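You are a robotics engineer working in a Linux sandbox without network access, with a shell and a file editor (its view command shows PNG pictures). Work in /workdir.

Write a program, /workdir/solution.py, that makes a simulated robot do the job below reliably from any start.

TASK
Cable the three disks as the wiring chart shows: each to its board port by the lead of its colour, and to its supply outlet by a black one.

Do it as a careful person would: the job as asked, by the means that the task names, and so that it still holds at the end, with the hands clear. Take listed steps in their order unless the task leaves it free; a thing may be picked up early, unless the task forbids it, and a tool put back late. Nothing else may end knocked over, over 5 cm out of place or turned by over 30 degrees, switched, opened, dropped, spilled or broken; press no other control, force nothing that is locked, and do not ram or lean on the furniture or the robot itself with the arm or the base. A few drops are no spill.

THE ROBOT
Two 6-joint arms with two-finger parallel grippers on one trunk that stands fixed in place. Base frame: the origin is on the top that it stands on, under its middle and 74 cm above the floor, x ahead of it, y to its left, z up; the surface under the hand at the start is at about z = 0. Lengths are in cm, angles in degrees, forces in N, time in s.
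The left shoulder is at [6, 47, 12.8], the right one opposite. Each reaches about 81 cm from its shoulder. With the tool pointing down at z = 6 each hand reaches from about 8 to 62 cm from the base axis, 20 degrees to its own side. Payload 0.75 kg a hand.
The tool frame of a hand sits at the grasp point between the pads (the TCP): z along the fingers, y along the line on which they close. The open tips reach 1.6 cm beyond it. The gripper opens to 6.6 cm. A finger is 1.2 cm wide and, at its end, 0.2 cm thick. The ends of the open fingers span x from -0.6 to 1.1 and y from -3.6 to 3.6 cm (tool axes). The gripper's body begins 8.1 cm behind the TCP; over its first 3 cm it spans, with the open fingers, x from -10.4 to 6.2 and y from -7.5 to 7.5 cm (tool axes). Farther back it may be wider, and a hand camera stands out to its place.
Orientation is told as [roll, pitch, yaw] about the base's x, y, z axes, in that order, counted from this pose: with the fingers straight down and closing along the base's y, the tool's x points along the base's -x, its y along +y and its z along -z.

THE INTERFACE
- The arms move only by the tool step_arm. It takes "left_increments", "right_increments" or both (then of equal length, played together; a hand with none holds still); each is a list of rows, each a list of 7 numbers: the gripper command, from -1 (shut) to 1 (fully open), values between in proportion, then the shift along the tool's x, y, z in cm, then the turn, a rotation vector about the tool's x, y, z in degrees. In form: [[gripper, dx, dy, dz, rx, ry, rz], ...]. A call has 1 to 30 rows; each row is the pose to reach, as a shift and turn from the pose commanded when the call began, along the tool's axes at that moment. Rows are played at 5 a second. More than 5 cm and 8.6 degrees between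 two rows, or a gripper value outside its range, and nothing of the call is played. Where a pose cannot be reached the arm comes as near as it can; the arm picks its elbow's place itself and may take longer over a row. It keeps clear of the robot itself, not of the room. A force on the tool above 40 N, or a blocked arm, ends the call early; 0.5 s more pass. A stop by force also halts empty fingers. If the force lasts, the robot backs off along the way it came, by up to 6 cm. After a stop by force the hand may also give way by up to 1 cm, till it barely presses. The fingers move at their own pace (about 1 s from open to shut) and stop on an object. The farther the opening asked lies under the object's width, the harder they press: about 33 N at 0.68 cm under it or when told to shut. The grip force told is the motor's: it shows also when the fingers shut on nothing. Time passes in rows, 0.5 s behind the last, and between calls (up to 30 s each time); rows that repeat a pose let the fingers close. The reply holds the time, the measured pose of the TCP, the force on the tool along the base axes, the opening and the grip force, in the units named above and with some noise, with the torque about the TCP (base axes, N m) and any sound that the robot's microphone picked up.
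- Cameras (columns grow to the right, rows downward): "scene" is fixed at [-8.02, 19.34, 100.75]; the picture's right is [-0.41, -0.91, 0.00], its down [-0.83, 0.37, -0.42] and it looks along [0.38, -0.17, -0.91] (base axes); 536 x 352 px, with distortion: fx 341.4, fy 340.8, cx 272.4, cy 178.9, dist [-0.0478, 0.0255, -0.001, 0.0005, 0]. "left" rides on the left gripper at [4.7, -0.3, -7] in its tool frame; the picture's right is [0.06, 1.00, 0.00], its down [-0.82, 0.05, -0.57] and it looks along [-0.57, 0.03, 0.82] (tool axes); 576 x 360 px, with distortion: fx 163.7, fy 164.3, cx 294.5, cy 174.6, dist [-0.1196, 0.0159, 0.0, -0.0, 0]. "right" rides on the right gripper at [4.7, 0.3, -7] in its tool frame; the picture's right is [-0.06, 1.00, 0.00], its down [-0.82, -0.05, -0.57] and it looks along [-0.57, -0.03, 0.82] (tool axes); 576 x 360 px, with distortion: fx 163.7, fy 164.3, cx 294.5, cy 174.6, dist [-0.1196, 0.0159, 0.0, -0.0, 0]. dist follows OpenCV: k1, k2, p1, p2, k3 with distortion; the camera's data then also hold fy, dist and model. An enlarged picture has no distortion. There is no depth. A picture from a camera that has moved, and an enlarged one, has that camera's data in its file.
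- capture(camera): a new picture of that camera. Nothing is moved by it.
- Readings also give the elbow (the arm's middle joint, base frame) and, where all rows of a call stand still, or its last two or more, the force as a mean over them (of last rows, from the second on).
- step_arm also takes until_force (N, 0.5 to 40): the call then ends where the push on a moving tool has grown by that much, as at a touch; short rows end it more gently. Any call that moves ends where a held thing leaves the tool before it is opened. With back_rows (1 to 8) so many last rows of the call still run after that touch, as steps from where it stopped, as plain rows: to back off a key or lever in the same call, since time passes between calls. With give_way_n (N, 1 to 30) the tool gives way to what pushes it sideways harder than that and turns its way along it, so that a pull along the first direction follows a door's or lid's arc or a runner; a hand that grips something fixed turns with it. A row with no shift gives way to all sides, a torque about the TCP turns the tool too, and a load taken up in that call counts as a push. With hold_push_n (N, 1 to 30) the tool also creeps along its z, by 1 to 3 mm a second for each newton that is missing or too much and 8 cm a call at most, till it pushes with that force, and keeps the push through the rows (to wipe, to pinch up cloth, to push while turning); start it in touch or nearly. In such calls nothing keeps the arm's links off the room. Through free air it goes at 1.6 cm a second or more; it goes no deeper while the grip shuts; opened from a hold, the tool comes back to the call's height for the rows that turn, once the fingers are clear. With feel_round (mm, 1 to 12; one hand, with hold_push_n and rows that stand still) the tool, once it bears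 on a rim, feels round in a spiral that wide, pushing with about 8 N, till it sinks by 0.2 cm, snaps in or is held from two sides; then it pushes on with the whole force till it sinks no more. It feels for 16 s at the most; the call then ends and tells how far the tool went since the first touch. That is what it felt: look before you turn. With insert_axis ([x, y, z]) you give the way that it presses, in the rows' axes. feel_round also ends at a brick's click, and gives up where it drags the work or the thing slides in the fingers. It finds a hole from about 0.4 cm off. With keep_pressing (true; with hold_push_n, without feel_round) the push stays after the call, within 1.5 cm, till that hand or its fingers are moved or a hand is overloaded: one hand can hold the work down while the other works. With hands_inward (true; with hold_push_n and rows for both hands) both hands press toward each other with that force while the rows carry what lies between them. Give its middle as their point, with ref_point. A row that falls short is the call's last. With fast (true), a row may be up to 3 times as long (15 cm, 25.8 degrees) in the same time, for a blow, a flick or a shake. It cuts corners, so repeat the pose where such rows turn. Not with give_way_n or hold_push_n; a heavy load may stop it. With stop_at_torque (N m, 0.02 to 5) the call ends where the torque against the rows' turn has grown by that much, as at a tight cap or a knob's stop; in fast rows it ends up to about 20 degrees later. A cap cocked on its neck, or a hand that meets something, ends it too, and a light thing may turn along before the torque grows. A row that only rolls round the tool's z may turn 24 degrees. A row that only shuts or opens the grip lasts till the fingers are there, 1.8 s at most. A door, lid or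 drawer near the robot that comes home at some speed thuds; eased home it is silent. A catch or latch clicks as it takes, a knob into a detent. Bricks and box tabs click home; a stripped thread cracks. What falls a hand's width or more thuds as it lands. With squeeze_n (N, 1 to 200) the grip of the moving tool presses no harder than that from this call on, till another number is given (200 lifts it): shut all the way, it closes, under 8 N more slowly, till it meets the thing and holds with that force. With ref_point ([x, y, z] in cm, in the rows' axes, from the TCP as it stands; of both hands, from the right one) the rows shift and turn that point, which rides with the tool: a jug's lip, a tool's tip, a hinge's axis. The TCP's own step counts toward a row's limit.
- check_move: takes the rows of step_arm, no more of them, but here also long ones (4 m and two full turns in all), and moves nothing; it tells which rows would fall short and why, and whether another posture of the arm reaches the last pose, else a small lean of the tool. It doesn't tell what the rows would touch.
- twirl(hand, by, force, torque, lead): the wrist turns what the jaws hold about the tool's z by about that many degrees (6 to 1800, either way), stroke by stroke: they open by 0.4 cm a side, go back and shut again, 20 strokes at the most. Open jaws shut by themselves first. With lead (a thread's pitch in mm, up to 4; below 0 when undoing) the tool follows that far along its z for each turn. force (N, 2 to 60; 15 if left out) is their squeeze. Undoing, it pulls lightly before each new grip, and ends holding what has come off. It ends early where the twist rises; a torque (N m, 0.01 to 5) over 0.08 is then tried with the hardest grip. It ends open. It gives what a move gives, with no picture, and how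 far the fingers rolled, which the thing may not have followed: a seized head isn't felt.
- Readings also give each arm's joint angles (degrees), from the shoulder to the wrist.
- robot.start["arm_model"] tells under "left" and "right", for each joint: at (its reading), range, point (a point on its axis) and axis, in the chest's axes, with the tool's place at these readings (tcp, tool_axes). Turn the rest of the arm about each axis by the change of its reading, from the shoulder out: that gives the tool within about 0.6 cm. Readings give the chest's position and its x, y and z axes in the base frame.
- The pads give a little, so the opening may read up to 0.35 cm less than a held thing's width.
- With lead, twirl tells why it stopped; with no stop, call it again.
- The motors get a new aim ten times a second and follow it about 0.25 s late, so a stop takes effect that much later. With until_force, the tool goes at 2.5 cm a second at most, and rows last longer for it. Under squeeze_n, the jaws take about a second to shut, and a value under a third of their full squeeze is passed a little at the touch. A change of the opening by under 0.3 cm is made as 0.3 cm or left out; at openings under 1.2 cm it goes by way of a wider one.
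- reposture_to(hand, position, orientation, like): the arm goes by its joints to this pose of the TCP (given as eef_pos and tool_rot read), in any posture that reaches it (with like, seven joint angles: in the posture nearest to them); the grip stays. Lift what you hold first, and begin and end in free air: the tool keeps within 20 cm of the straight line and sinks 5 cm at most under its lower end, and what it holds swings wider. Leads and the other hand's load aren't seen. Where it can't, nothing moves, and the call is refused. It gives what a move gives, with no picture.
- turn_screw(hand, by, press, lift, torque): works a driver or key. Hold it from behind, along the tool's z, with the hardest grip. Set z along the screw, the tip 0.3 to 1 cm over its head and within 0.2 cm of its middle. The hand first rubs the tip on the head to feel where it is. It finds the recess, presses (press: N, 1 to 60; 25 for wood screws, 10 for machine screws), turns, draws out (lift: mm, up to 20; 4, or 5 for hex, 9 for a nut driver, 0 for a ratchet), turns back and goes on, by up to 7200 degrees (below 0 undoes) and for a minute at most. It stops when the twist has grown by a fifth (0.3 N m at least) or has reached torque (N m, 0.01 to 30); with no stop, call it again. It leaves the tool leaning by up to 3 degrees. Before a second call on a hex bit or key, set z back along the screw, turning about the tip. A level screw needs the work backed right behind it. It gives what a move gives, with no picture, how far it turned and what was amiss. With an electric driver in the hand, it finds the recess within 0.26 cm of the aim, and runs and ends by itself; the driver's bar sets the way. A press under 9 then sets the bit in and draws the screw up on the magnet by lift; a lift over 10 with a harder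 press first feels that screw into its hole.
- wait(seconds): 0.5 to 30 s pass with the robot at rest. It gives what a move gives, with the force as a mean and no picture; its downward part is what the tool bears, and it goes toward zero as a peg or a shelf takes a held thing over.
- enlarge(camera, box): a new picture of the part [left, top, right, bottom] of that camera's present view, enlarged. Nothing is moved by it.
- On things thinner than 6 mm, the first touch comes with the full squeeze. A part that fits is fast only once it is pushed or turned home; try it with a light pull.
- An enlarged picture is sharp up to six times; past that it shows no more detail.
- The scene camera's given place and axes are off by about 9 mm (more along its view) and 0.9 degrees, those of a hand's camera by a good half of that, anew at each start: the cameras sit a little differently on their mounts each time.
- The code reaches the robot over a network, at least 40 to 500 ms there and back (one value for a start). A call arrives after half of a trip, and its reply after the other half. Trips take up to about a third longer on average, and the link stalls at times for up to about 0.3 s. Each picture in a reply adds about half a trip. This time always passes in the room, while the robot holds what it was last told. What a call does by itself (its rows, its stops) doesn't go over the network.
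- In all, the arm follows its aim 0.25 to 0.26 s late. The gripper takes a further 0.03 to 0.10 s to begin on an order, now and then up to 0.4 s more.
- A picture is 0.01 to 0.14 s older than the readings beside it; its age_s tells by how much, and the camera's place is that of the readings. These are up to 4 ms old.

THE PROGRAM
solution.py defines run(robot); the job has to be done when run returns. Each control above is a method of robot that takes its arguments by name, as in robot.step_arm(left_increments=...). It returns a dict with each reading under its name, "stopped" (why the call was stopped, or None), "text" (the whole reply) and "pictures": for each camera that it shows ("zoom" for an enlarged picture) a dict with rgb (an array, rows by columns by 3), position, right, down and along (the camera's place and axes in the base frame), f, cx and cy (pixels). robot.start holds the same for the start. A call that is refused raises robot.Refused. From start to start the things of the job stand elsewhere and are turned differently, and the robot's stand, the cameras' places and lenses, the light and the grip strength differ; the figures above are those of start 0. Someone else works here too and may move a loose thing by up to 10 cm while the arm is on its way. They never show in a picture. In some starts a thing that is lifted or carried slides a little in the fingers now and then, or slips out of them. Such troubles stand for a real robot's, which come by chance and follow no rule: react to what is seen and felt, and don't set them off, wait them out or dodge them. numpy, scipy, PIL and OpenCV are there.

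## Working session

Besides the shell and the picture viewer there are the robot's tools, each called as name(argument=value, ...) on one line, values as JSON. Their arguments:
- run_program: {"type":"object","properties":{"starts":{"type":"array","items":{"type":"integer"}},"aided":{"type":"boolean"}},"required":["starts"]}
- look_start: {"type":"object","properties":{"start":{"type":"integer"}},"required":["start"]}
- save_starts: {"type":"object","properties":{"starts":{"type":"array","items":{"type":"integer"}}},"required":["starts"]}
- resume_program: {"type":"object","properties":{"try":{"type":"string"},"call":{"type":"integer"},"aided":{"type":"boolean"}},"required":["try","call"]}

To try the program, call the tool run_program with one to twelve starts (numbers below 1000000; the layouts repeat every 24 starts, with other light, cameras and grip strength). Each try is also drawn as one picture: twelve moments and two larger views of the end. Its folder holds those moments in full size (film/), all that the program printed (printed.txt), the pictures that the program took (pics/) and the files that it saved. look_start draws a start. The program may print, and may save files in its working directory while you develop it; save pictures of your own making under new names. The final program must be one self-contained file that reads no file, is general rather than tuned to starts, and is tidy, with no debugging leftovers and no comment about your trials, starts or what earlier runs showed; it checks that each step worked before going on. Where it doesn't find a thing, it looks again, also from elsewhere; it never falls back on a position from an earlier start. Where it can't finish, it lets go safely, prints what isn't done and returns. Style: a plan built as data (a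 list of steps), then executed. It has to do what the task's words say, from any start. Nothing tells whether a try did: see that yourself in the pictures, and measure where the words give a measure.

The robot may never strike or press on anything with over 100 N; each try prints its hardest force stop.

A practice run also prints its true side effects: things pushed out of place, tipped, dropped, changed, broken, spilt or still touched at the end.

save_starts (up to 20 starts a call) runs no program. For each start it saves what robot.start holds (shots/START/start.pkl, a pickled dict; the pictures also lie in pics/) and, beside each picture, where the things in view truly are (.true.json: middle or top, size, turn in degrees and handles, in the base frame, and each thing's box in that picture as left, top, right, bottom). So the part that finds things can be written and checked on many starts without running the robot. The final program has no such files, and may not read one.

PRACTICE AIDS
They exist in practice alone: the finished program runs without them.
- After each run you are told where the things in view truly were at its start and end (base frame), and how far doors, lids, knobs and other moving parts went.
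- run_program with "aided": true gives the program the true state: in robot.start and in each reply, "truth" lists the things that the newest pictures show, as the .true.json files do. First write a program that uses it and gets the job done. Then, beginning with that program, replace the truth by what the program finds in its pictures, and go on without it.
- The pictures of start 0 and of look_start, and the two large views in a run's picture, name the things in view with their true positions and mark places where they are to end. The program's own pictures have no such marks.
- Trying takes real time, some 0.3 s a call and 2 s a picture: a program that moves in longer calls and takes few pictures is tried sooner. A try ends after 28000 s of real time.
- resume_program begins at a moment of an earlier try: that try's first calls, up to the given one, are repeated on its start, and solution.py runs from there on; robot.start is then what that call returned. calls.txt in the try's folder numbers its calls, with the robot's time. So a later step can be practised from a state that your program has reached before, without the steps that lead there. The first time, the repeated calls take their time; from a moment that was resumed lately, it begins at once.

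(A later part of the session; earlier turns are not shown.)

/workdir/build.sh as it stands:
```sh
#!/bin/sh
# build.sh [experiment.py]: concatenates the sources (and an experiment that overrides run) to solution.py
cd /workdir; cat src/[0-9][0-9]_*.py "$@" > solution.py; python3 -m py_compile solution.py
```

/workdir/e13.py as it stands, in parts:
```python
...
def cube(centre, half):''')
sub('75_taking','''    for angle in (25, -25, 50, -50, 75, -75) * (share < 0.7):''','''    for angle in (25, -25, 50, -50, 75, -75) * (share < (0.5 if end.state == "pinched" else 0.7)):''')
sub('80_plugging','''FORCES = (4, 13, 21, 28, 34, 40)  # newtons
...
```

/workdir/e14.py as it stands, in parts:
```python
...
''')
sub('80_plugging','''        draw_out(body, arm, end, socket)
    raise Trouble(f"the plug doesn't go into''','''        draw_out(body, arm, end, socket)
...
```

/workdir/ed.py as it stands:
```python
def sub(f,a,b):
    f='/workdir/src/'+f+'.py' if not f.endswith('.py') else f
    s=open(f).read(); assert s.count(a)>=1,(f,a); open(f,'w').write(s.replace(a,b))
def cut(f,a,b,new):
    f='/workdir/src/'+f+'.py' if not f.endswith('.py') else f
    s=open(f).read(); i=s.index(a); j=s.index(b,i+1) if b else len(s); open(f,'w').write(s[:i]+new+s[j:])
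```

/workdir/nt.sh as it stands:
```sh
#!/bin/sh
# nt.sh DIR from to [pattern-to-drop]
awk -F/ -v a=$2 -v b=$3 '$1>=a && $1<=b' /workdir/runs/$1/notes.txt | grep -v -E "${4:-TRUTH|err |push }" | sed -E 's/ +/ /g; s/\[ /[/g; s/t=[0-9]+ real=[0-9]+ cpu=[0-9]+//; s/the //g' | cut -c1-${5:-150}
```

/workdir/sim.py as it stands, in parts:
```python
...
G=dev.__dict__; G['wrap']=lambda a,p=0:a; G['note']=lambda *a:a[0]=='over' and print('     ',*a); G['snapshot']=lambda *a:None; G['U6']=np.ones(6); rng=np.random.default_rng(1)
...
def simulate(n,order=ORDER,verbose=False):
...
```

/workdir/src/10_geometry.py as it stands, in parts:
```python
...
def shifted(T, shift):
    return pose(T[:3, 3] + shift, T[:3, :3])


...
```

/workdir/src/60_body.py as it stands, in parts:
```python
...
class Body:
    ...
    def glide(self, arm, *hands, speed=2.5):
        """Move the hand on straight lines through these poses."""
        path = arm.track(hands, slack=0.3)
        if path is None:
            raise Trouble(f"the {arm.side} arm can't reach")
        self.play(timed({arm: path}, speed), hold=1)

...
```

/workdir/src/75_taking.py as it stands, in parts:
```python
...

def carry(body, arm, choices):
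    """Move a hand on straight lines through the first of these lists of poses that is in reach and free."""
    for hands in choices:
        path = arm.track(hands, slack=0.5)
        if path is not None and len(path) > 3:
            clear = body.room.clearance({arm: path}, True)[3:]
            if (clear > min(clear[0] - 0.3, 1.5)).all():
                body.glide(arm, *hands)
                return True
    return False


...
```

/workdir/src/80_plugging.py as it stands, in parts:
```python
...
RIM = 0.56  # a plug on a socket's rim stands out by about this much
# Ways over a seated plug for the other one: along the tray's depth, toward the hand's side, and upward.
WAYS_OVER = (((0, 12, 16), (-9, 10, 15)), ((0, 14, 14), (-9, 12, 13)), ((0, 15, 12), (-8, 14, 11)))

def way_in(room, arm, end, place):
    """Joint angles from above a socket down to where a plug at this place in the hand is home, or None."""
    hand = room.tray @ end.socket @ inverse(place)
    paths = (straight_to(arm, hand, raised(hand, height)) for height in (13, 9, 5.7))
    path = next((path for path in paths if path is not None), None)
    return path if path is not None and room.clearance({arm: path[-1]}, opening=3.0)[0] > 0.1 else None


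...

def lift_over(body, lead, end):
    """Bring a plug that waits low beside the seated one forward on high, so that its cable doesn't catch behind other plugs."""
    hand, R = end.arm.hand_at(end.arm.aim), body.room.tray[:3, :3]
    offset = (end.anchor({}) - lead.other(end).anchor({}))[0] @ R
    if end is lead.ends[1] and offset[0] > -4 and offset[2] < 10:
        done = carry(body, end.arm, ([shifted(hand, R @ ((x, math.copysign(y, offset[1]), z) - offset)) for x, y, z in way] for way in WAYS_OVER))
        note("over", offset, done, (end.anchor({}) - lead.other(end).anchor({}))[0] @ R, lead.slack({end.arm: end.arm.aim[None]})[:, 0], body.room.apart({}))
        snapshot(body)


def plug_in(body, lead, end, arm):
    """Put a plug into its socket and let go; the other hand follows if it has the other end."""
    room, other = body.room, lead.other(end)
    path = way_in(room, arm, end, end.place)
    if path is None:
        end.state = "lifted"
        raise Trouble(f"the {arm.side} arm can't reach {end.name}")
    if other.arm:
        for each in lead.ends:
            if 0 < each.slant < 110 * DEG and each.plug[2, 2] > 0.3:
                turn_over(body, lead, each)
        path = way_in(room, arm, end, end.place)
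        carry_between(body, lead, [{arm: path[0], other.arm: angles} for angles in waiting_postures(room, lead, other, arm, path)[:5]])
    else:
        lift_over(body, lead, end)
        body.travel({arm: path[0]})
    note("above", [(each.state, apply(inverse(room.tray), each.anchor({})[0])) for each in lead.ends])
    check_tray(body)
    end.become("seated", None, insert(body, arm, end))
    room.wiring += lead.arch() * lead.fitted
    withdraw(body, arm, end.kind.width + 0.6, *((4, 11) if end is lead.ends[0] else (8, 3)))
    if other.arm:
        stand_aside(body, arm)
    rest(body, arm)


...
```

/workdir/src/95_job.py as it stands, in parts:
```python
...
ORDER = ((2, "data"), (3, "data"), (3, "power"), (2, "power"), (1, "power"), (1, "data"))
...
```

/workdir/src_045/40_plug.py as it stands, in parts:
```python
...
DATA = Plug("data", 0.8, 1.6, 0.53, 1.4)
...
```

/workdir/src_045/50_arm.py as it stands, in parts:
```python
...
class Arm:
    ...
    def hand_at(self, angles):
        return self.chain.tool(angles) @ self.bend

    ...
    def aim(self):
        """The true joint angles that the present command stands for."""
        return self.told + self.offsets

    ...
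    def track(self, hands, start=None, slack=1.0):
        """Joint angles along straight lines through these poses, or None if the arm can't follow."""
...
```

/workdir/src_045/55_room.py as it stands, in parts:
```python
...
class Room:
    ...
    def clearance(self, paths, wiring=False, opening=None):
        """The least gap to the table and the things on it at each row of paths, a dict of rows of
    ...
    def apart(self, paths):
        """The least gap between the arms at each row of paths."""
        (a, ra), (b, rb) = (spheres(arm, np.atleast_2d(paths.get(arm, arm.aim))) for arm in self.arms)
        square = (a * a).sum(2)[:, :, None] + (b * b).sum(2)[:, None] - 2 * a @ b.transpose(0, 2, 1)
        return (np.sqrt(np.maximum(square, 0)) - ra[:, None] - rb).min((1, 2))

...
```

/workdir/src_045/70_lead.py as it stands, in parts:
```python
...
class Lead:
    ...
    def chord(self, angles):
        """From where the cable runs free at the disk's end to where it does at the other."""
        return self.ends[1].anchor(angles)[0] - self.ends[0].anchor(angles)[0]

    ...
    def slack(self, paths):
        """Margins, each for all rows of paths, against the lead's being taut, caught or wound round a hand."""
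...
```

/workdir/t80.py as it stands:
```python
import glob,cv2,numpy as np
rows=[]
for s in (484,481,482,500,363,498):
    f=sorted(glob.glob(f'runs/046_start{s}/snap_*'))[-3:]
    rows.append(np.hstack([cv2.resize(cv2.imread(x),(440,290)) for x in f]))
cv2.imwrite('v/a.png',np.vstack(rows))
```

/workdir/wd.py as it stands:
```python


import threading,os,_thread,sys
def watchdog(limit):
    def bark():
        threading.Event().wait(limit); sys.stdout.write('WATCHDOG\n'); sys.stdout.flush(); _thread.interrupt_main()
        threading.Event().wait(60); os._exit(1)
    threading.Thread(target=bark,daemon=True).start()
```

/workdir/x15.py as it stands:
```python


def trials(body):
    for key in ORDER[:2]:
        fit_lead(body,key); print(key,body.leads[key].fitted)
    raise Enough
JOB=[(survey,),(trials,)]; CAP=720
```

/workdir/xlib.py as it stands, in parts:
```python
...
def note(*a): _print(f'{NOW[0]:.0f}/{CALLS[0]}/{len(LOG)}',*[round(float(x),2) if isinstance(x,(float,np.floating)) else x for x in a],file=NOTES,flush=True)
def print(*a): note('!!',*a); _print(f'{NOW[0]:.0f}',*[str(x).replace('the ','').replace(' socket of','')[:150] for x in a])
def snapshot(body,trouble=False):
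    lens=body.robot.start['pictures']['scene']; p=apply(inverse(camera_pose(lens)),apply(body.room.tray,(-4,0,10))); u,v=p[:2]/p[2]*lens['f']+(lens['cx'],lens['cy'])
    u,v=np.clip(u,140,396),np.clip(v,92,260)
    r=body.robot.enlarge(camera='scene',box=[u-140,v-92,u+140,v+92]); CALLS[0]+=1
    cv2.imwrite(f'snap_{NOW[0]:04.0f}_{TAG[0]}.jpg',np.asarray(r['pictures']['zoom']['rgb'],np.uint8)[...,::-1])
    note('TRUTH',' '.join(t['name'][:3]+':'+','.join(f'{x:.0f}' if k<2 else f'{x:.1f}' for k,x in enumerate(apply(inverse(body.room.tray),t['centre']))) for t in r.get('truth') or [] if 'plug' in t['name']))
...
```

View /workdir/v/a.png

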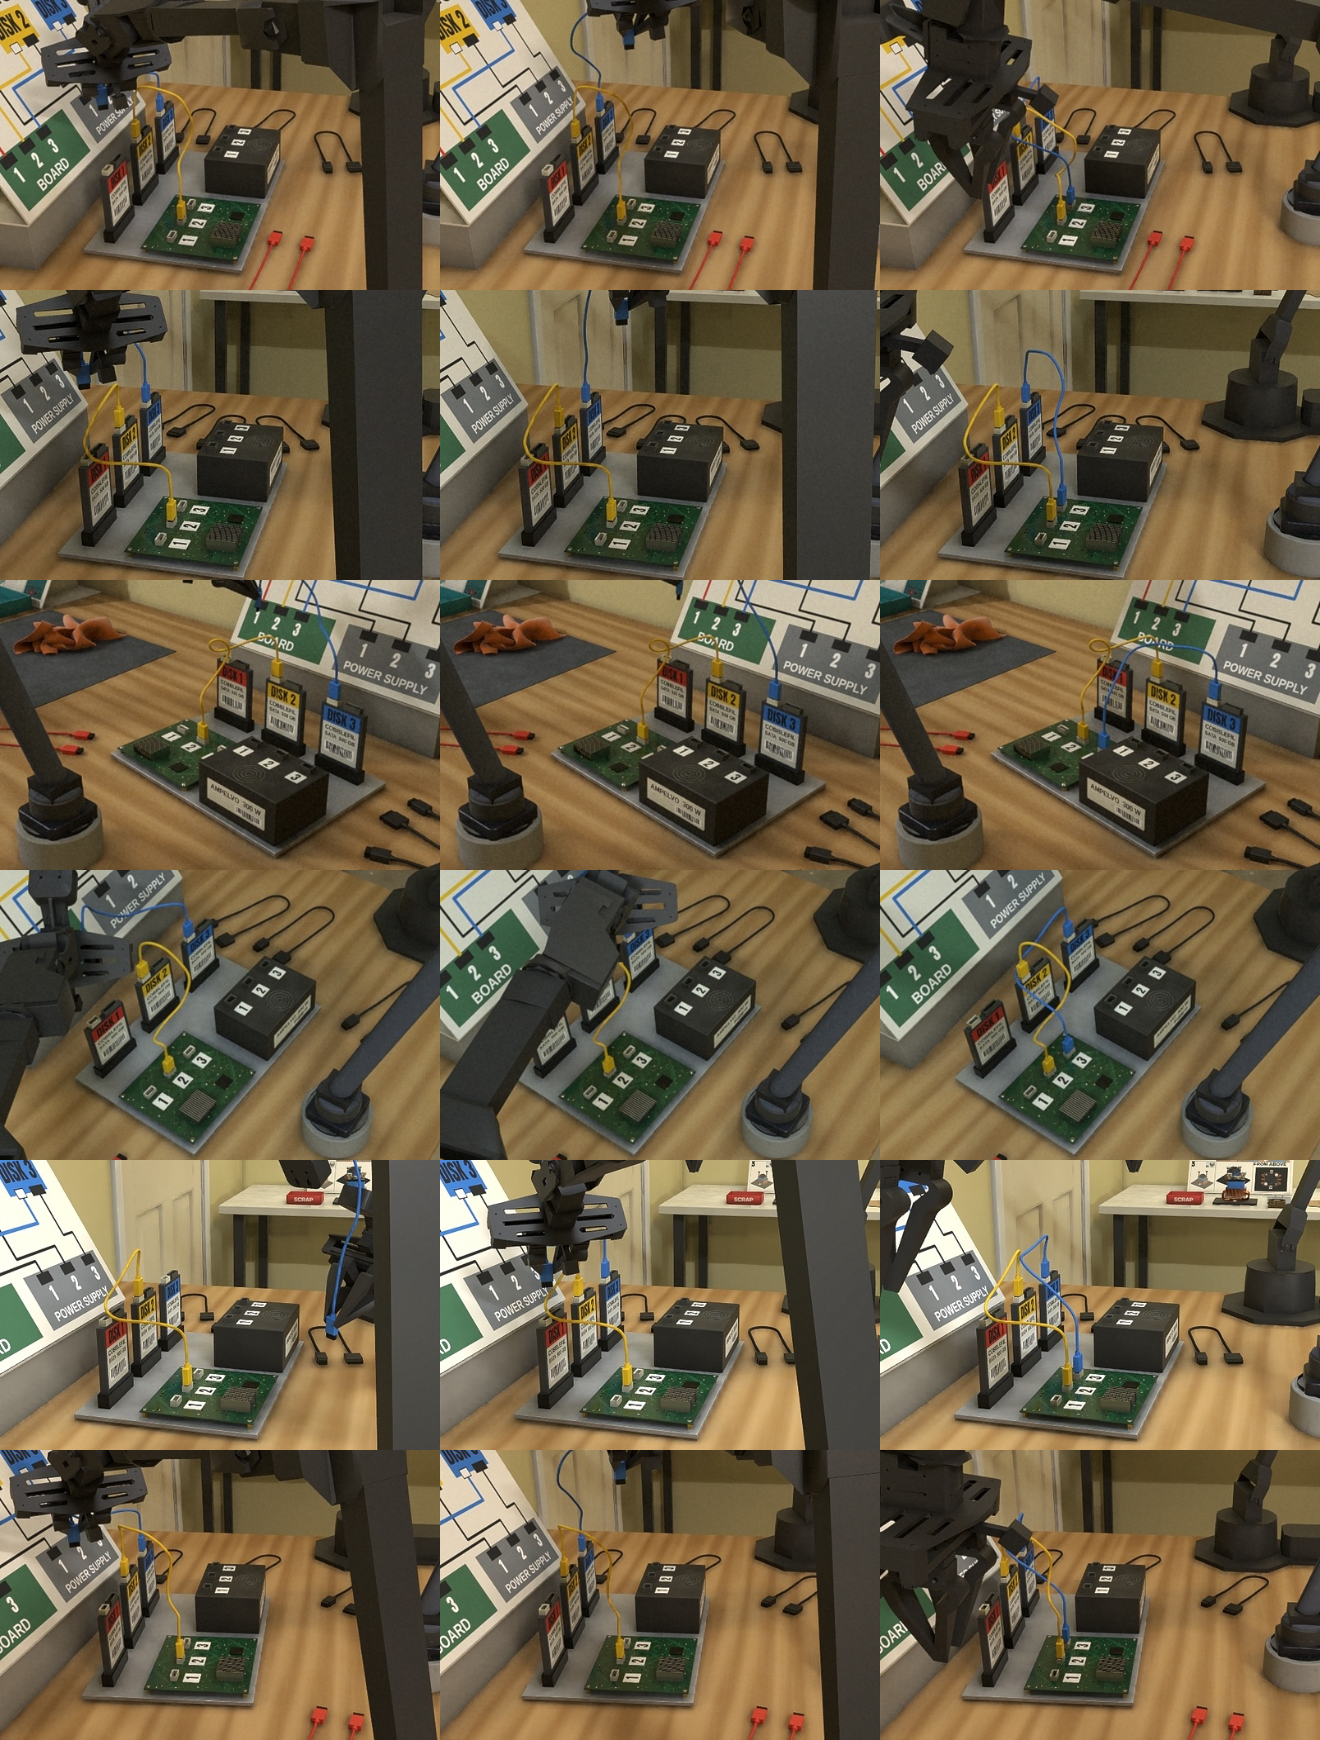

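```bash
cd /workdir; cat > e15.py <<'EOF'
from ed import *
cut('80_plugging','# Ways over a seated plug','\n\ndef way_in','''# A plug's way over the seated one: along the tray's depth, toward the hand's side, and upward.
OVER = np.array([(0, 17, 10.5), (-3, 12, 15.5), (-12, 6, 15), (-19, 1, 9)])
''')
cut('80_plugging','def lift_over','def plug_in','''def lift_over(body, lead, end):
    """Bring a data plug that waits beside the seated one forward on high, so that its cable gets to stand before the disks."""
    hand, R = end.arm.hand_at(end.arm.aim), body.room.tray[:3, :3]
    offset = lead.chord({}) @ R
    if end is lead.ends[1] and end.kind is DATA and offset[0] > -4:
        way = [shifted(hand, R @ (point - offset)) for point in OVER * (1, np.sign(offset[1]), 1)]
        carry(body, end.arm, (way, way[:1] + way[2:], way[:3], way[::2]))
        note("over", offset, lead.chord({}) @ R, lead.slack({end.arm: end.arm.aim[None]})[:, 0], body.room.apart({}))
        snapshot(body)


''')
EOF
python3 e15.py; export OMP_NUM_THREADS=1; (timeout 100 python3 sim.py "(3,)" v > s1.txt 2>&1 &  timeout 100 python3 sim.py "(20,)" v > s2.txt 2>&1; wait); cat s1.txt s2.txt; ./build.sh wd.py xlib.py x15.py
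```

```text
      over [ 1. 18.  8.] [-19.   1.   9.] [ 9.   -0.05 14.05  9.64] [31.67]
      over [ 1. 18.  8.] [ 1. 18.  8.] [ 9.    1.28 12.72 10.23] [36.19]
      over [  1. -12.  15.] [  1. -12.  15.] [ 9.    1.76 12.24  0.89] [41.]
3 [32.22 -7.33] 24s rows 3515 singular 43
   yel2: pick-l1 take-r0 plug-r0 plug-l1
   blu3: pick-l1 take-r0 plug-r0 plug-l1
   bla3: pick-r1 hand-l1 take-r0 plug-r0 hand-r1 plug-r1
   bla2: pick-r1 hand-l1 take-r0 plug-r0 hand-r1 plug-r1
   bla1: pick-r0 hand-l0 take-r1 plug-l0 plug-r1
   red1: pick-l0 take-r1 plug-l0 plug-r1
      over [  1. -18.   4.] [-19.  -1.   9.] [ 9.   -0.05 14.05  9.57] [38.76]
      over [ 4. 18.  8.] [ 4. 18.  8.] [ 9.    0.9  13.1  10.06] [41.12]
      over [  4. -15.  12.] [  4. -15.  12.] [ 9.    1.38 12.62  6.02] [34.06]
20 [24.85 -2.25] 31s rows 3195 singular 47
   yel2: pick-l0 take-r1 plug-l0 plug-r1
   blu3: pick-l1 take-r0 plug-r0 plug-l1
   bla3: pick-r1 hand-l1 take-r0 plug-r0 hand-r1 plug-r1
   bla2: pick-r1 take-l0 plug-l0 plug-r1
   bla1: pick-r1 take-l0 plug-l0 plug-r1
   red1: pick-l0 take-r1 plug-l0 plug-r1
```

```bash
cd /workdir; cat > t81.py <<'EOF'
from sim import *
def carry2(body, arm, choices):
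    for hands in choices:
        path = arm.track(hands, slack=0.5)
        dbg='lift_over' in [f.name for f in traceback.extract_stack()]
        if dbg and path is None: print('no path')
        if path is not None and len(path) > 3:
            clear = body.room.clearance({arm: path}, True)[3:]
            if dbg: print(clear[::3].round(1), body.room.clearance({arm: path}).min())
            if (clear > min(clear[0] - 0.3, 1.5)).all():
                body.glide(arm, *hands)
                return True
    return False
G['carry']=carry2
for n in eval(sys.argv[1]): simulate(n,ORDER[:2],True)
EOF
export OMP_NUM_THREADS=1; (timeout 100 python3 t81.py "(3,)" v > s1.txt 2>&1 &  timeout 100 python3 t81.py "(20,)" v > s2.txt 2>&1; wait); cat s1.txt s2.txt
```

```text
[11.8 12.6 12.6 12.6 12.6 12.6 12.5] 9.612927166079661
      over [ 1. 18.  8.] [-19.   1.   9.] [ 9.   -0.05 14.05  9.64] [31.67]
[ 1.3  2.3  3.9  4.7  7.7  9.8 10.4] 7.947188915018239
[ 1.2  0.5  2.6  6.2  9.2 10.6 10.7] 7.947188915018239
[1.3 2.3 3.9 4.7 7.7] 7.947188915018239
[1.2 0.5 2.6 6.2] 7.947188915018239
      over [ 1. 18.  8.] [ 1. 18.  8.] [ 9.    1.28 12.72 10.23] [36.19]
3 [32.22 -7.33] 6s rows 1040 singular 16
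   yel2: pick-l1 take-r0 plug-r0 plug-l1
   blu3: pick-l1 take-r0 plug-r0 plug-l1
[ 7.9 11.3 12.6 12.6 12.7 12.7 12.7 10.4] 4.35468849655914
      over [  1. -18.   4.] [-19.  -1.   9.] [ 9.   -0.05 14.05  9.57] [38.76]
[ 2.1  0.9  3.2  3.9  5.6  8.8 10.5  8.5] 7.515311927972513
[2.1 0.3 0.9 3.7 7.5 9.8 9.5] 7.515311927972506
[2.1 0.9 3.2 3.9 5.6 8.8] 8.540595285386619
[2.1 0.3 0.9 3.7 7.5] 8.540595285386619
      over [ 4. 18.  8.] [ 4. 18.  8.] [ 9.    0.9  13.1  10.06] [41.12]
20 [24.85 -2.25] 6s rows 928 singular 10
   yel2: pick-l0 take-r1 plug-l0 plug-r1
   blu3: pick-l1 take-r0 plug-r0 plug-l1
```

```bash
cd /workdir; cat > e16.py <<'EOF'
from ed import *
sub('75_taking','def carry(body, arm, choices):','def carry(body, arm, choices, margin=1.5):')
sub('75_taking','min(clear[0] - 0.3, 1.5)','min(clear[0] - 0.3, margin)')
sub('80_plugging','carry(body, end.arm, (way, way[:1] + way[2:], way[:3], way[::2]))','carry(body, end.arm, (way, way[:1] + way[2:], way[:3], way[::2]), -1.0)')
EOF
python3 e16.py; ./build.sh wd.py xlib.py x15.py
```

```text
(no output)
```

run_program(starts=[484,481,482,500,363,498], aided=true)

```text
start 484: the program ran to its end; ended at 487 s after 209 calls; force stops 0; side effects: none; picture: runs/047_start484/film.png
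truly, at the start (base frame, cm): red data lead middle [21.3, 17.5, 0.2]; red data plug middle [18.1, 8.6, 0.4], turned 85.0 degrees; red data plug middle [22.8, 8.1, 0.4], turned 85.0 degrees; black power lead middle [18.0, -24.4, 0.3]; black power plug middle [13.1, -16.3, 0.4], turned -73.0 degrees; black power plug middle [17.7, -14.9, 0.6], turned -73.0 degrees; yellow data lead middle [31.2, 34.0, 0.2]; yellow data plug middle [28.3, 24.9, 0.4], turned 93.0 degrees; yellow data plug middle [32.9, 26.1, 0.4], turned 73.0 degrees; black power lead middle [30.5, -33.7, 0.3]; black power plug middle [30.4, -24.1, 0.4], turned -104.0 degrees; black power plug middle [35.1, -25.3, 0.6], turned -104.0 degrees; blue data lead middle [48.8, 31.4, 0.2]; blue data plug middle [45.1, 22.7, 0.4], turned 82.0 degrees; blue data plug middle [49.8, 22.0, 0.4], turned 82.0 degrees; black power lead middle [45.8, -30.7, 0.3]
truly, at the end (base frame, cm): red data lead middle [21.3, 17.5, 0.2]; red data plug middle [18.1, 8.6, 0.4], turned 85.0 degrees; red data plug middle [22.8, 8.1, 0.4], turned 85.0 degrees; black power lead middle [18.0, -24.4, 0.3]; black power plug middle [13.1, -16.3, 0.4], turned -73.0 degrees; black power plug middle [17.7, -14.9, 0.6], turned -73.0 degrees; yellow data lead middle [39.4, 5.6, 13.4]; yellow data plug middle [45.6, 2.5, 12.8], turned -180.0 degrees; yellow data plug middle [36.8, 8.9, 3.5], turned -1.0 degrees; black power lead middle [30.5, -33.7, 0.3]; black power plug middle [30.4, -24.1, 0.4], turned -104.0 degrees; black power plug middle [35.1, -25.3, 0.6], turned -104.0 degrees; blue data lead middle [42.1, 0.5, 14.5]; blue data plug middle [36.8, 4.4, 3.4], turned -1.0 degrees; blue data plug middle [45.5, -8.0, 12.8], turned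 179.0 degrees; black power lead middle [45.8, -30.7, 0.3]
290 (2, 'data') True
487 (3, 'data') True
487 ENOUGH
487 END t=487 real=594 cpu=19 {'snap': 4}

start 481: the program ran to its end; ended at 453 s after 215 calls; force stops 0; side effects: none; picture: runs/047_start481/film.png
truly, at the start (base frame, cm): red data lead middle [25.0, 29.5, 0.2]; red data plug middle [24.0, 21.3, 0.4], turned 113.0 degrees; red data plug middle [28.8, 21.1, 0.4], turned 89.0 degrees; black power lead middle [23.6, -38.5, 0.3]; black power plug middle [17.2, -31.5, 0.4], turned -62.0 degrees; black power plug middle [21.4, -29.2, 0.6], turned -62.0 degrees; yellow data lead middle [33.7, 28.6, 0.3]; yellow data plug middle [33.8, 19.2, 0.4], turned 101.0 degrees; yellow data plug middle [38.4, 20.6, 0.4], turned 84.0 degrees; black power lead middle [32.4, -36.9, 0.3]; black power plug middle [30.0, -27.6, 0.4], turned -90.0 degrees; black power plug middle [34.8, -27.8, 0.6], turned -92.0 degrees; blue data lead middle [39.3, 23.2, 0.2]; blue data plug middle [38.7, 13.7, 0.4], turned 100.0 degrees; blue data plug middle [43.4, 14.6, 0.4], turned 101.0 degrees; black power lead middle [40.3, -41.8, 0.3]
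truly, at the end (base frame, cm): red data lead middle [24.9, 29.5, 0.2]; red data plug middle [24.0, 21.3, 0.4], turned 114.0 degrees; red data plug middle [28.5, 20.9, 0.4], turned 110.0 degrees; black power lead middle [23.6, -38.5, 0.3]; black power plug middle [17.2, -31.5, 0.4], turned -62.0 degrees; black power plug middle [21.4, -29.2, 0.6], turned -62.0 degrees; yellow data lead middle [37.6, 2.0, 13.1]; yellow data plug middle [31.6, 1.9, 3.4], turned -2.0 degrees; yellow data plug middle [40.3, -4.7, 12.8], turned 179.0 degrees; black power lead middle [32.4, -36.9, 0.3]; black power plug middle [30.0, -27.6, 0.4], turned -90.0 degrees; black power plug middle [34.8, -27.8, 0.6], turned -92.0 degrees; blue data lead middle [34.6, -8.2, 15.7]; blue data plug middle [40.0, -15.2, 12.8], turned 179.0 degrees; blue data plug middle [31.5, -2.6, 3.4], turned -3.0 degrees; black power lead middle [40.3, -41.8, 0.3]
280 (2, 'data') True
453 (3, 'data') True
453 ENOUGH
453 END t=453 real=555 cpu=20 {'snap': 4}

start 482: the program ran to its end; ended at 446 s after 217 calls; force stops 0; side effects: none; picture: runs/047_start482/film.png
truly, at the start (base frame, cm): red data lead middle [13.5, 26.8, 0.2]; red data plug middle [15.9, 17.6, 0.4], turned 119.0 degrees; red data plug middle [20.1, 19.9, 0.4], turned 119.0 degrees; black power lead middle [24.0, -39.3, 0.3]; black power plug middle [18.9, -31.3, 0.4], turned -70.0 degrees; black power plug middle [23.4, -29.7, 0.6], turned -71.0 degrees; yellow data lead middle [35.1, 26.4, 0.2]; yellow data plug middle [32.0, 17.3, 0.4], turned 86.0 degrees; yellow data plug middle [36.8, 17.0, 0.4], turned 86.0 degrees; black power lead middle [31.7, -37.3, 0.3]; black power plug middle [31.4, -27.7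, 0.4], turned -102.0 degrees; black power plug middle [36.1, -29.0, 0.6], turned -104.0 degrees; blue data lead middle [44.7, 27.7, 0.2]; blue data plug middle [40.4, 19.2, 0.4], turned 78.0 degrees; blue data plug middle [45.1, 18.2, 0.4], turned 78.0 degrees; black power lead middle [49.7, -39.3, 0.3]
truly, at the end (base frame, cm): red data lead middle [13.5, 26.8, 0.2]; red data plug middle [15.9, 17.6, 0.4], turned 119.0 degrees; red data plug middle [20.1, 19.9, 0.4], turned 119.0 degrees; black power lead middle [24.0, -39.3, 0.3]; black power plug middle [18.9, -31.3, 0.4], turned -70.0 degrees; black power plug middle [23.4, -29.7, 0.6], turned -71.0 degrees; yellow data lead middle [34.8, 1.9, 13.1]; yellow data plug middle [28.8, 2.7, 3.4], turned -6.0 degrees; yellow data plug middle [37.0, -4.5, 12.8], turned 174.0 degrees; black power lead middle [31.7, -37.3, 0.3]; black power plug middle [31.4, -27.7, 0.4], turned -102.0 degrees; black power plug middle [36.1, -29.0, 0.6], turned -104.0 degrees; blue data lead middle [33.4, -6.0, 14.5]; blue data plug middle [28.3, -1.7, 3.5], turned -5.0 degrees; blue data plug middle [35.9, -15.0, 12.8], turned 174.0 degrees; black power lead middle [49.7, -39.3, 0.3]
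263 yellow lead from data disk 2 to board port 2: left hand out of reach, approached as far as arm can: row 16 (row 16: arm can't take that pose from this
266 withdraw: left arm can't reach
278 (2, 'data') True
446 (3, 'data') True
446 ENOUGH
446 END t=446 real=553 cpu=19 {'snap': 4}

start 500: the program ran to its end; ended at 462 s after 213 calls; force stops 0; side effects: none; picture: runs/047_start500/film.png
truly, at the start (base frame, cm): red data lead middle [19.7, 30.5, 0.2]; red data plug middle [17.6, 21.2, 0.4], turned 92.0 degrees; red data plug middle [22.4, 21.4, 0.4], turned 92.0 degrees; black power lead middle [2.6, -26.2, 0.3]; black power plug middle [7.5, -18.0, 0.6], turned -106.0 degrees; yellow data lead middle [28.7, 30.6, 0.2]; yellow data plug middle [26.4, 21.4, 0.4], turned 90.0 degrees; yellow data plug middle [31.2, 21.4, 0.4], turned 90.0 degrees; black power lead middle [25.3, -33.8, 0.3]; black power plug middle [24.7, -24.3, 0.4], turned -101.0 degrees; black power plug middle [29.4, -25.2, 0.6], turned -101.0 degrees; blue data lead middle [40.2, 30.8, 0.2]; blue data plug middle [35.2, 22.6, 0.4], turned 73.0 degrees; blue data plug middle [39.8, 21.2, 0.4], turned 73.0 degrees; black power lead middle [34.7, -32.3, 0.3]; black power plug middle [35.6, -22.8, 0.4], turned -110.0 degrees
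truly, at the end (base frame, cm): red data lead middle [19.5, 30.5, 0.2]; red data plug middle [17.6, 21.2, 0.4], turned 94.0 degrees; red data plug middle [22.4, 21.4, 0.4], turned 101.0 degrees; black power lead middle [2.6, -26.2, 0.3]; black power plug middle [2.9, -16.7, 0.4], turned -106.0 degrees; black power plug middle [7.5, -18.0, 0.6], turned -106.0 degrees; yellow data lead middle [29.7, 4.3, 12.8]; yellow data plug middle [25.0, 5.9, 3.4], turned 179.0 degrees; yellow data plug middle [33.6, -0.7, 12.8], turned -3.0 degrees; black power lead middle [25.3, -33.8, 0.3]; black power plug middle [24.7, -24.3, 0.4], turned -101.0 degrees; black power plug middle [29.4, -25.2, 0.6], turned -101.0 degrees; blue data lead middle [30.3, -2.4, 14.6]; blue data plug middle [24.8, 1.5, 3.4], turned -3.0 degrees; blue data plug middle [33.2, -11.2, 12.8], turned 178.0 degrees; black power lead middle [34.7, -32.3, 0.3]
290 (2, 'data') True
462 (3, 'data') True
462 ENOUGH
462 END t=462 real=579 cpu=27 {'snap': 4}

start 363: the program ran to its end; ended at 575 s after 227 calls; force stops 0; side effects: none; picture: runs/047_start363/film.png
truly, at the start (base frame, cm): red data lead middle [17.9, 26.1, 0.2]; red data plug middle [17.3, 16.6, 0.4], turned 101.0 degrees; red data plug middle [22.0, 17.5, 0.4], turned 101.0 degrees; black power lead middle [17.2, -26.4, 0.3]; black power plug middle [12.6, -18.0, 0.4], turned -76.0 degrees; black power plug middle [17.3, -16.9, 0.6], turned -76.0 degrees; yellow data lead middle [35.6, 22.7, 0.2]; yellow data plug middle [32.1, 14.1, 0.4], turned 84.0 degrees; yellow data plug middle [36.8, 13.1, 0.4], turned 75.0 degrees; black power lead middle [33.0, -37.0, 0.3]; black power plug middle [31.2, -27.6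, 0.4], turned -94.0 degrees; black power plug middle [36.0, -27.9, 0.6], turned -94.0 degrees; blue data lead middle [40.9, 27.7, 0.2]; blue data plug middle [38.6, 18.4, 0.4], turned 91.0 degrees; blue data plug middle [43.4, 18.5, 0.4], turned 91.0 degrees; black power lead middle [44.2, -42.3, 0.3]
truly, at the end (base frame, cm): red data lead middle [17.9, 26.1, 0.2]; red data plug middle [17.3, 16.6, 0.4], turned 101.0 degrees; red data plug middle [22.0, 17.5, 0.4], turned 101.0 degrees; black power lead middle [17.2, -26.4, 0.3]; black power plug middle [12.6, -18.0, 0.4], turned -76.0 degrees; black power plug middle [17.3, -16.9, 0.6], turned -76.0 degrees; yellow data lead middle [38.4, 0.5, 13.5]; yellow data plug middle [32.8, 0.9, 3.4], turned -2.0 degrees; yellow data plug middle [41.4, -5.9, 12.8], turned 179.0 degrees; black power lead middle [33.0, -37.0, 0.3]; black power plug middle [31.2, -27.6, 0.4], turned -94.0 degrees; black power plug middle [36.0, -27.9, 0.6], turned -94.0 degrees; blue data lead middle [37.9, -7.6, 14.5]; blue data plug middle [32.6, -3.6, 3.4], turned -3.0 degrees; blue data plug middle [41.0, -16.4, 12.8], turned 178.0 degrees; black power lead middle [44.2, -42.3, 0.3]
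338 (2, 'data') True
574 (3, 'data') True
574 ENOUGH
574 END t=574 real=668 cpu=21 {'snap': 4}

start 498: the program ran to its end; ended at 455 s after 216 calls; force stops 0; side effects: none; picture: runs/047_start498/film.png
truly, at the start (base frame, cm): red data lead middle [13.2, 21.4, 0.2]; red data plug middle [9.0, 12.8, 0.4], turned 79.0 degrees; red data plug middle [13.7, 11.9, 0.4], turned 79.0 degrees; black power lead middle [6.5, -28.5, 0.3]; black power plug middle [8.9, -19.2, 0.4], turned -119.0 degrees; black power plug middle [13.1, -21.6, 0.6], turned -119.0 degrees; yellow data lead middle [31.7, 28.3, 0.2]; yellow data plug middle [29.8, 18.7, 0.4], turned 95.0 degrees; yellow data plug middle [34.4, 20.2, 0.4], turned 84.0 degrees; black power lead middle [27.4, -37.4, 0.3]; black power plug middle [29.5, -28.1, 0.4], turned -117.0 degrees; black power plug middle [33.7, -30.3, 0.6], turned -117.0 degrees; blue data lead middle [43.1, 26.7, 0.2]; blue data plug middle [40.0, 17.7, 0.4], turned 85.0 degrees; blue data plug middle [44.7, 17.3, 0.4], turned 85.0 degrees; black power lead middle [46.5, -37.9, 0.3]
truly, at the end (base frame, cm): red data lead middle [13.2, 21.4, 0.2]; red data plug middle [9.0, 12.8, 0.4], turned 79.0 degrees; red data plug middle [13.7, 11.9, 0.4], turned 79.0 degrees; black power lead middle [6.5, -28.5, 0.3]; black power plug middle [8.9, -19.2, 0.4], turned -119.0 degrees; black power plug middle [13.1, -21.6, 0.6], turned -119.0 degrees; yellow data lead middle [37.2, 0.8, 15.9]; yellow data plug middle [42.9, -3.3, 12.8], turned -178.0 degrees; yellow data plug middle [33.8, 2.8, 3.4], turned 2.0 degrees; black power lead middle [27.4, -37.4, 0.3]; black power plug middle [29.5, -28.1, 0.4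], turned -117.0 degrees; black power plug middle [33.7, -30.3, 0.6], turned -117.0 degrees; blue data lead middle [39.6, -5.3, 14.4]; blue data plug middle [34.0, -1.7, 3.4], turned 1.0 degrees; blue data plug middle [43.1, -13.8, 12.9], turned -178.0 degrees; black power lead middle [46.5, -37.9, 0.3]
273 (2, 'data') True
455 (3, 'data') True
455 ENOUGH
455 END t=455 real=564 cpu=20 {'snap': 4}
```

```bash
cd /workdir; for s in 484 481 482 500 363 498; do echo == $s; grep -A4 " over " runs/047_start$s/notes.txt | grep -E " over | hold " | cut -c1-150; done; sed -i 's/046_/047_/' t80.py; python3 t80.py; ./nt.sh 047_start482 215 280 TRUTH 330
```

```text
== 484
248/106/33 over [ 4.01 18.06  7.81] [-19.   1.   9.] [ 9.   -0.05 14.05  9.68] [38.31]
262/112/34 hold 1.48 1.0 [-0.01  0.01  0.   -0.03  0.08  0.4 ] [ 0.02 -0.01 -2.18]
448/191/46 over [ 1.   18.13  7.84] [-19.   1.   9.] [ 9.   -0.05 14.05  9.69] [27.92]
462/197/47 hold 1.48 0.93 [ 0.2   0.01 -0.11 -0.36  7.   -0.56] [ 0.07  0.   -2.08]
== 481
244/114/35 over [ 4.03 18.02  7.79] [-19.   1.   9.] [ 9.   -0.05 14.05  9.74] [32.65]
256/120/36 hold 1.48 1.0 [-0.    0.02  0.   -0.02  0.23  0.7 ] [ 0.05 -0.02 -2.09]
419/196/49 over [ 1.06 18.13  7.78] [-19.   1.   9.] [ 9.   -0.05 14.05  9.75] [22.89]
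427/201/50 hold 1.48 1.0 [ 0.    0.03 -0.   -0.83 -0.14 -0.21] [ 0.04  0.   -2.08]
== 482
224/105/33 over [ 4.01 18.02  7.89] [-19.   1.   9.] [ 9.   -0.05 14.05  9.94] [35.35]
236/111/34 hold 1.49 1.0 [ 0.07 -0.02  0.03  0.78  2.46  0.58] [ 0.14 -0.01 -2.07]
412/198/46 over [ 3.97 18.02  7.87] [-19.   1.   9.] [ 9.   -0.05 14.05  9.79] [26.21]
420/203/47 hold 1.49 0.95 [ 0.72  0.03 -0.01 -0.93 16.88 -0.26] [-0.05 -0.   -2.29]
== 500
256/112/35 over [  3.97 -18.08   7.91] [-19.  -1.   9.] [ 9.   -0.05 14.05 10.46] [37.27]
263/117/36 hold 1.49 0.86 [-0.   -0.    0.   -0.2   0.06 -0.61] [-0.35 -0.01 -2.06]
429/195/49 over [ 3.88 18.02  7.72] [-19.   1.   9.] [ 9.   -0.05 14.05  9.53] [29.45]
437/200/50 hold 1.49 0.96 [ 0.21  0.03  0.03 -0.91  4.29 -0.36] [-0.02  0.   -2.34]
== 363
290/115/36 over [ 1.01 18.01  7.84] [-19.   1.   9.] [ 9.   -0.05 14.05  9.69] [31.74]
305/121/37 hold 1.48 1.0 [ 0.09  0.01 -0.01 -0.15  2.78  0.85] [ 0.03 -0.02 -2.16]
534/208/51 over [ 0.97 18.07  3.84] [-19.   1.   9.] [ 9.   -0.05 14.05  9.76] [22.05]
543/213/52 hold 1.48 1.0 [-0.02  0.    0.01 -0.34 -0.52 -0.28] [ 0.08  0.   -2.13]
== 498
230/104/33 over [ 3.92 18.17  7.88] [-19.   1.   9.] [ 9.   -0.05 14.05  9.61] [32.47]
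243/110/34 hold 1.48 1.0 [-0.01 -0.    0.01  0.56  0.1   0.87] [ 0.13 -0.02 -2.16]
410/188/47 over [ 0.91 18.02  7.91] [-19.   1.   9.] [ 9.   -0.05 14.05  9.54] [22.26]
418/193/48 hold 1.48 1.0 [-0.02  0.01  0.   -0.6  -0.59 -0.89] [-0.02  0.   -2.13]
219/104/33 PLUG_IN left board port 2 33 
224/105/33 over [4.01 18.02 7.89] [-19. 1. 9.] [9. -0.05 14.05 9.94] [35.35]
232/108/33 above [('seated', array([8.88, 1.78, 17.36])), ('held', array([0. , 8.2, 20.9]))]
232/109/33 tray 0.78 0.15
236/111/34 hold 1.49 1.0 [0.07 -0.02 0.03 0.78 2.46 0.58] [0.14 -0.01 -2.07]
236/112/35 socket 0.61 [-0.12 0.15 -0.16 0.03 0.44 -0.01]
236/112/35 spot (0, 0)
240/113/35 err [-0.04 -0.26 -0.02 0.58 0.05 0.33]
242/114/35 err [0.05 0.17 0.15 -0.35 0.23 -0.26]
244/115/35 err [0.06 0.03 0.15 -0.26 -0.19 0.31]
246/116/35 err [0.08 -0.05 0. 0.2 0.15 -0.34]
248/118/35 push 4 [-0.08 0.03 -0.56 0.05 -0.3 0. ] [-2.1 3.5 7.1]
250/119/35 push 13 [-0.08 0.01 -0.37 0.04 -0.11 0.3 ] [-1.4 -2.5 14.4]
251/120/35 push 21 [-0.07 0.03 -0.33 0.1 -0.01 0.28] [0.4 0.8 20.2]
253/121/35 heard: snap plug_in
253/121/35 push 28 [-0.06 0.04 0.03 0.38 0.49 0.27] [3. -7.5 23.2]
263/125/35 ASTRAY [('l', array([42., -7., 102., 46., 30., -22.]), array([16., 9., -2., 35., -30., -29.])), ('r', array([12., -22., 105., 0., 88., 12.]), array([0., 0., -1., -0., 0., 0.]))]
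263/125/35 !! yellow lead from data socket of disk 2 to board port 2: left hand out of reach, approached as far as arm can: row 16 (row 16: arm can't take that pose from this posture; short by 1.0 cm and 2.0 degrees)
266/128/35 !! withdraw: left arm can't reach
266/128/35 RESYNC left False [58. 2. 100. 81. -1. -51.] [0. -0. 0. 0. 0. 0.]
276/132/35 RESYNC right False [13. -19. 84. -0. 106. 12.] [-1. -2. 1. 0. -0. -1.]
278/135/35 tray 0.77 0.36
278/135/35 !! (2, 'data') True
```

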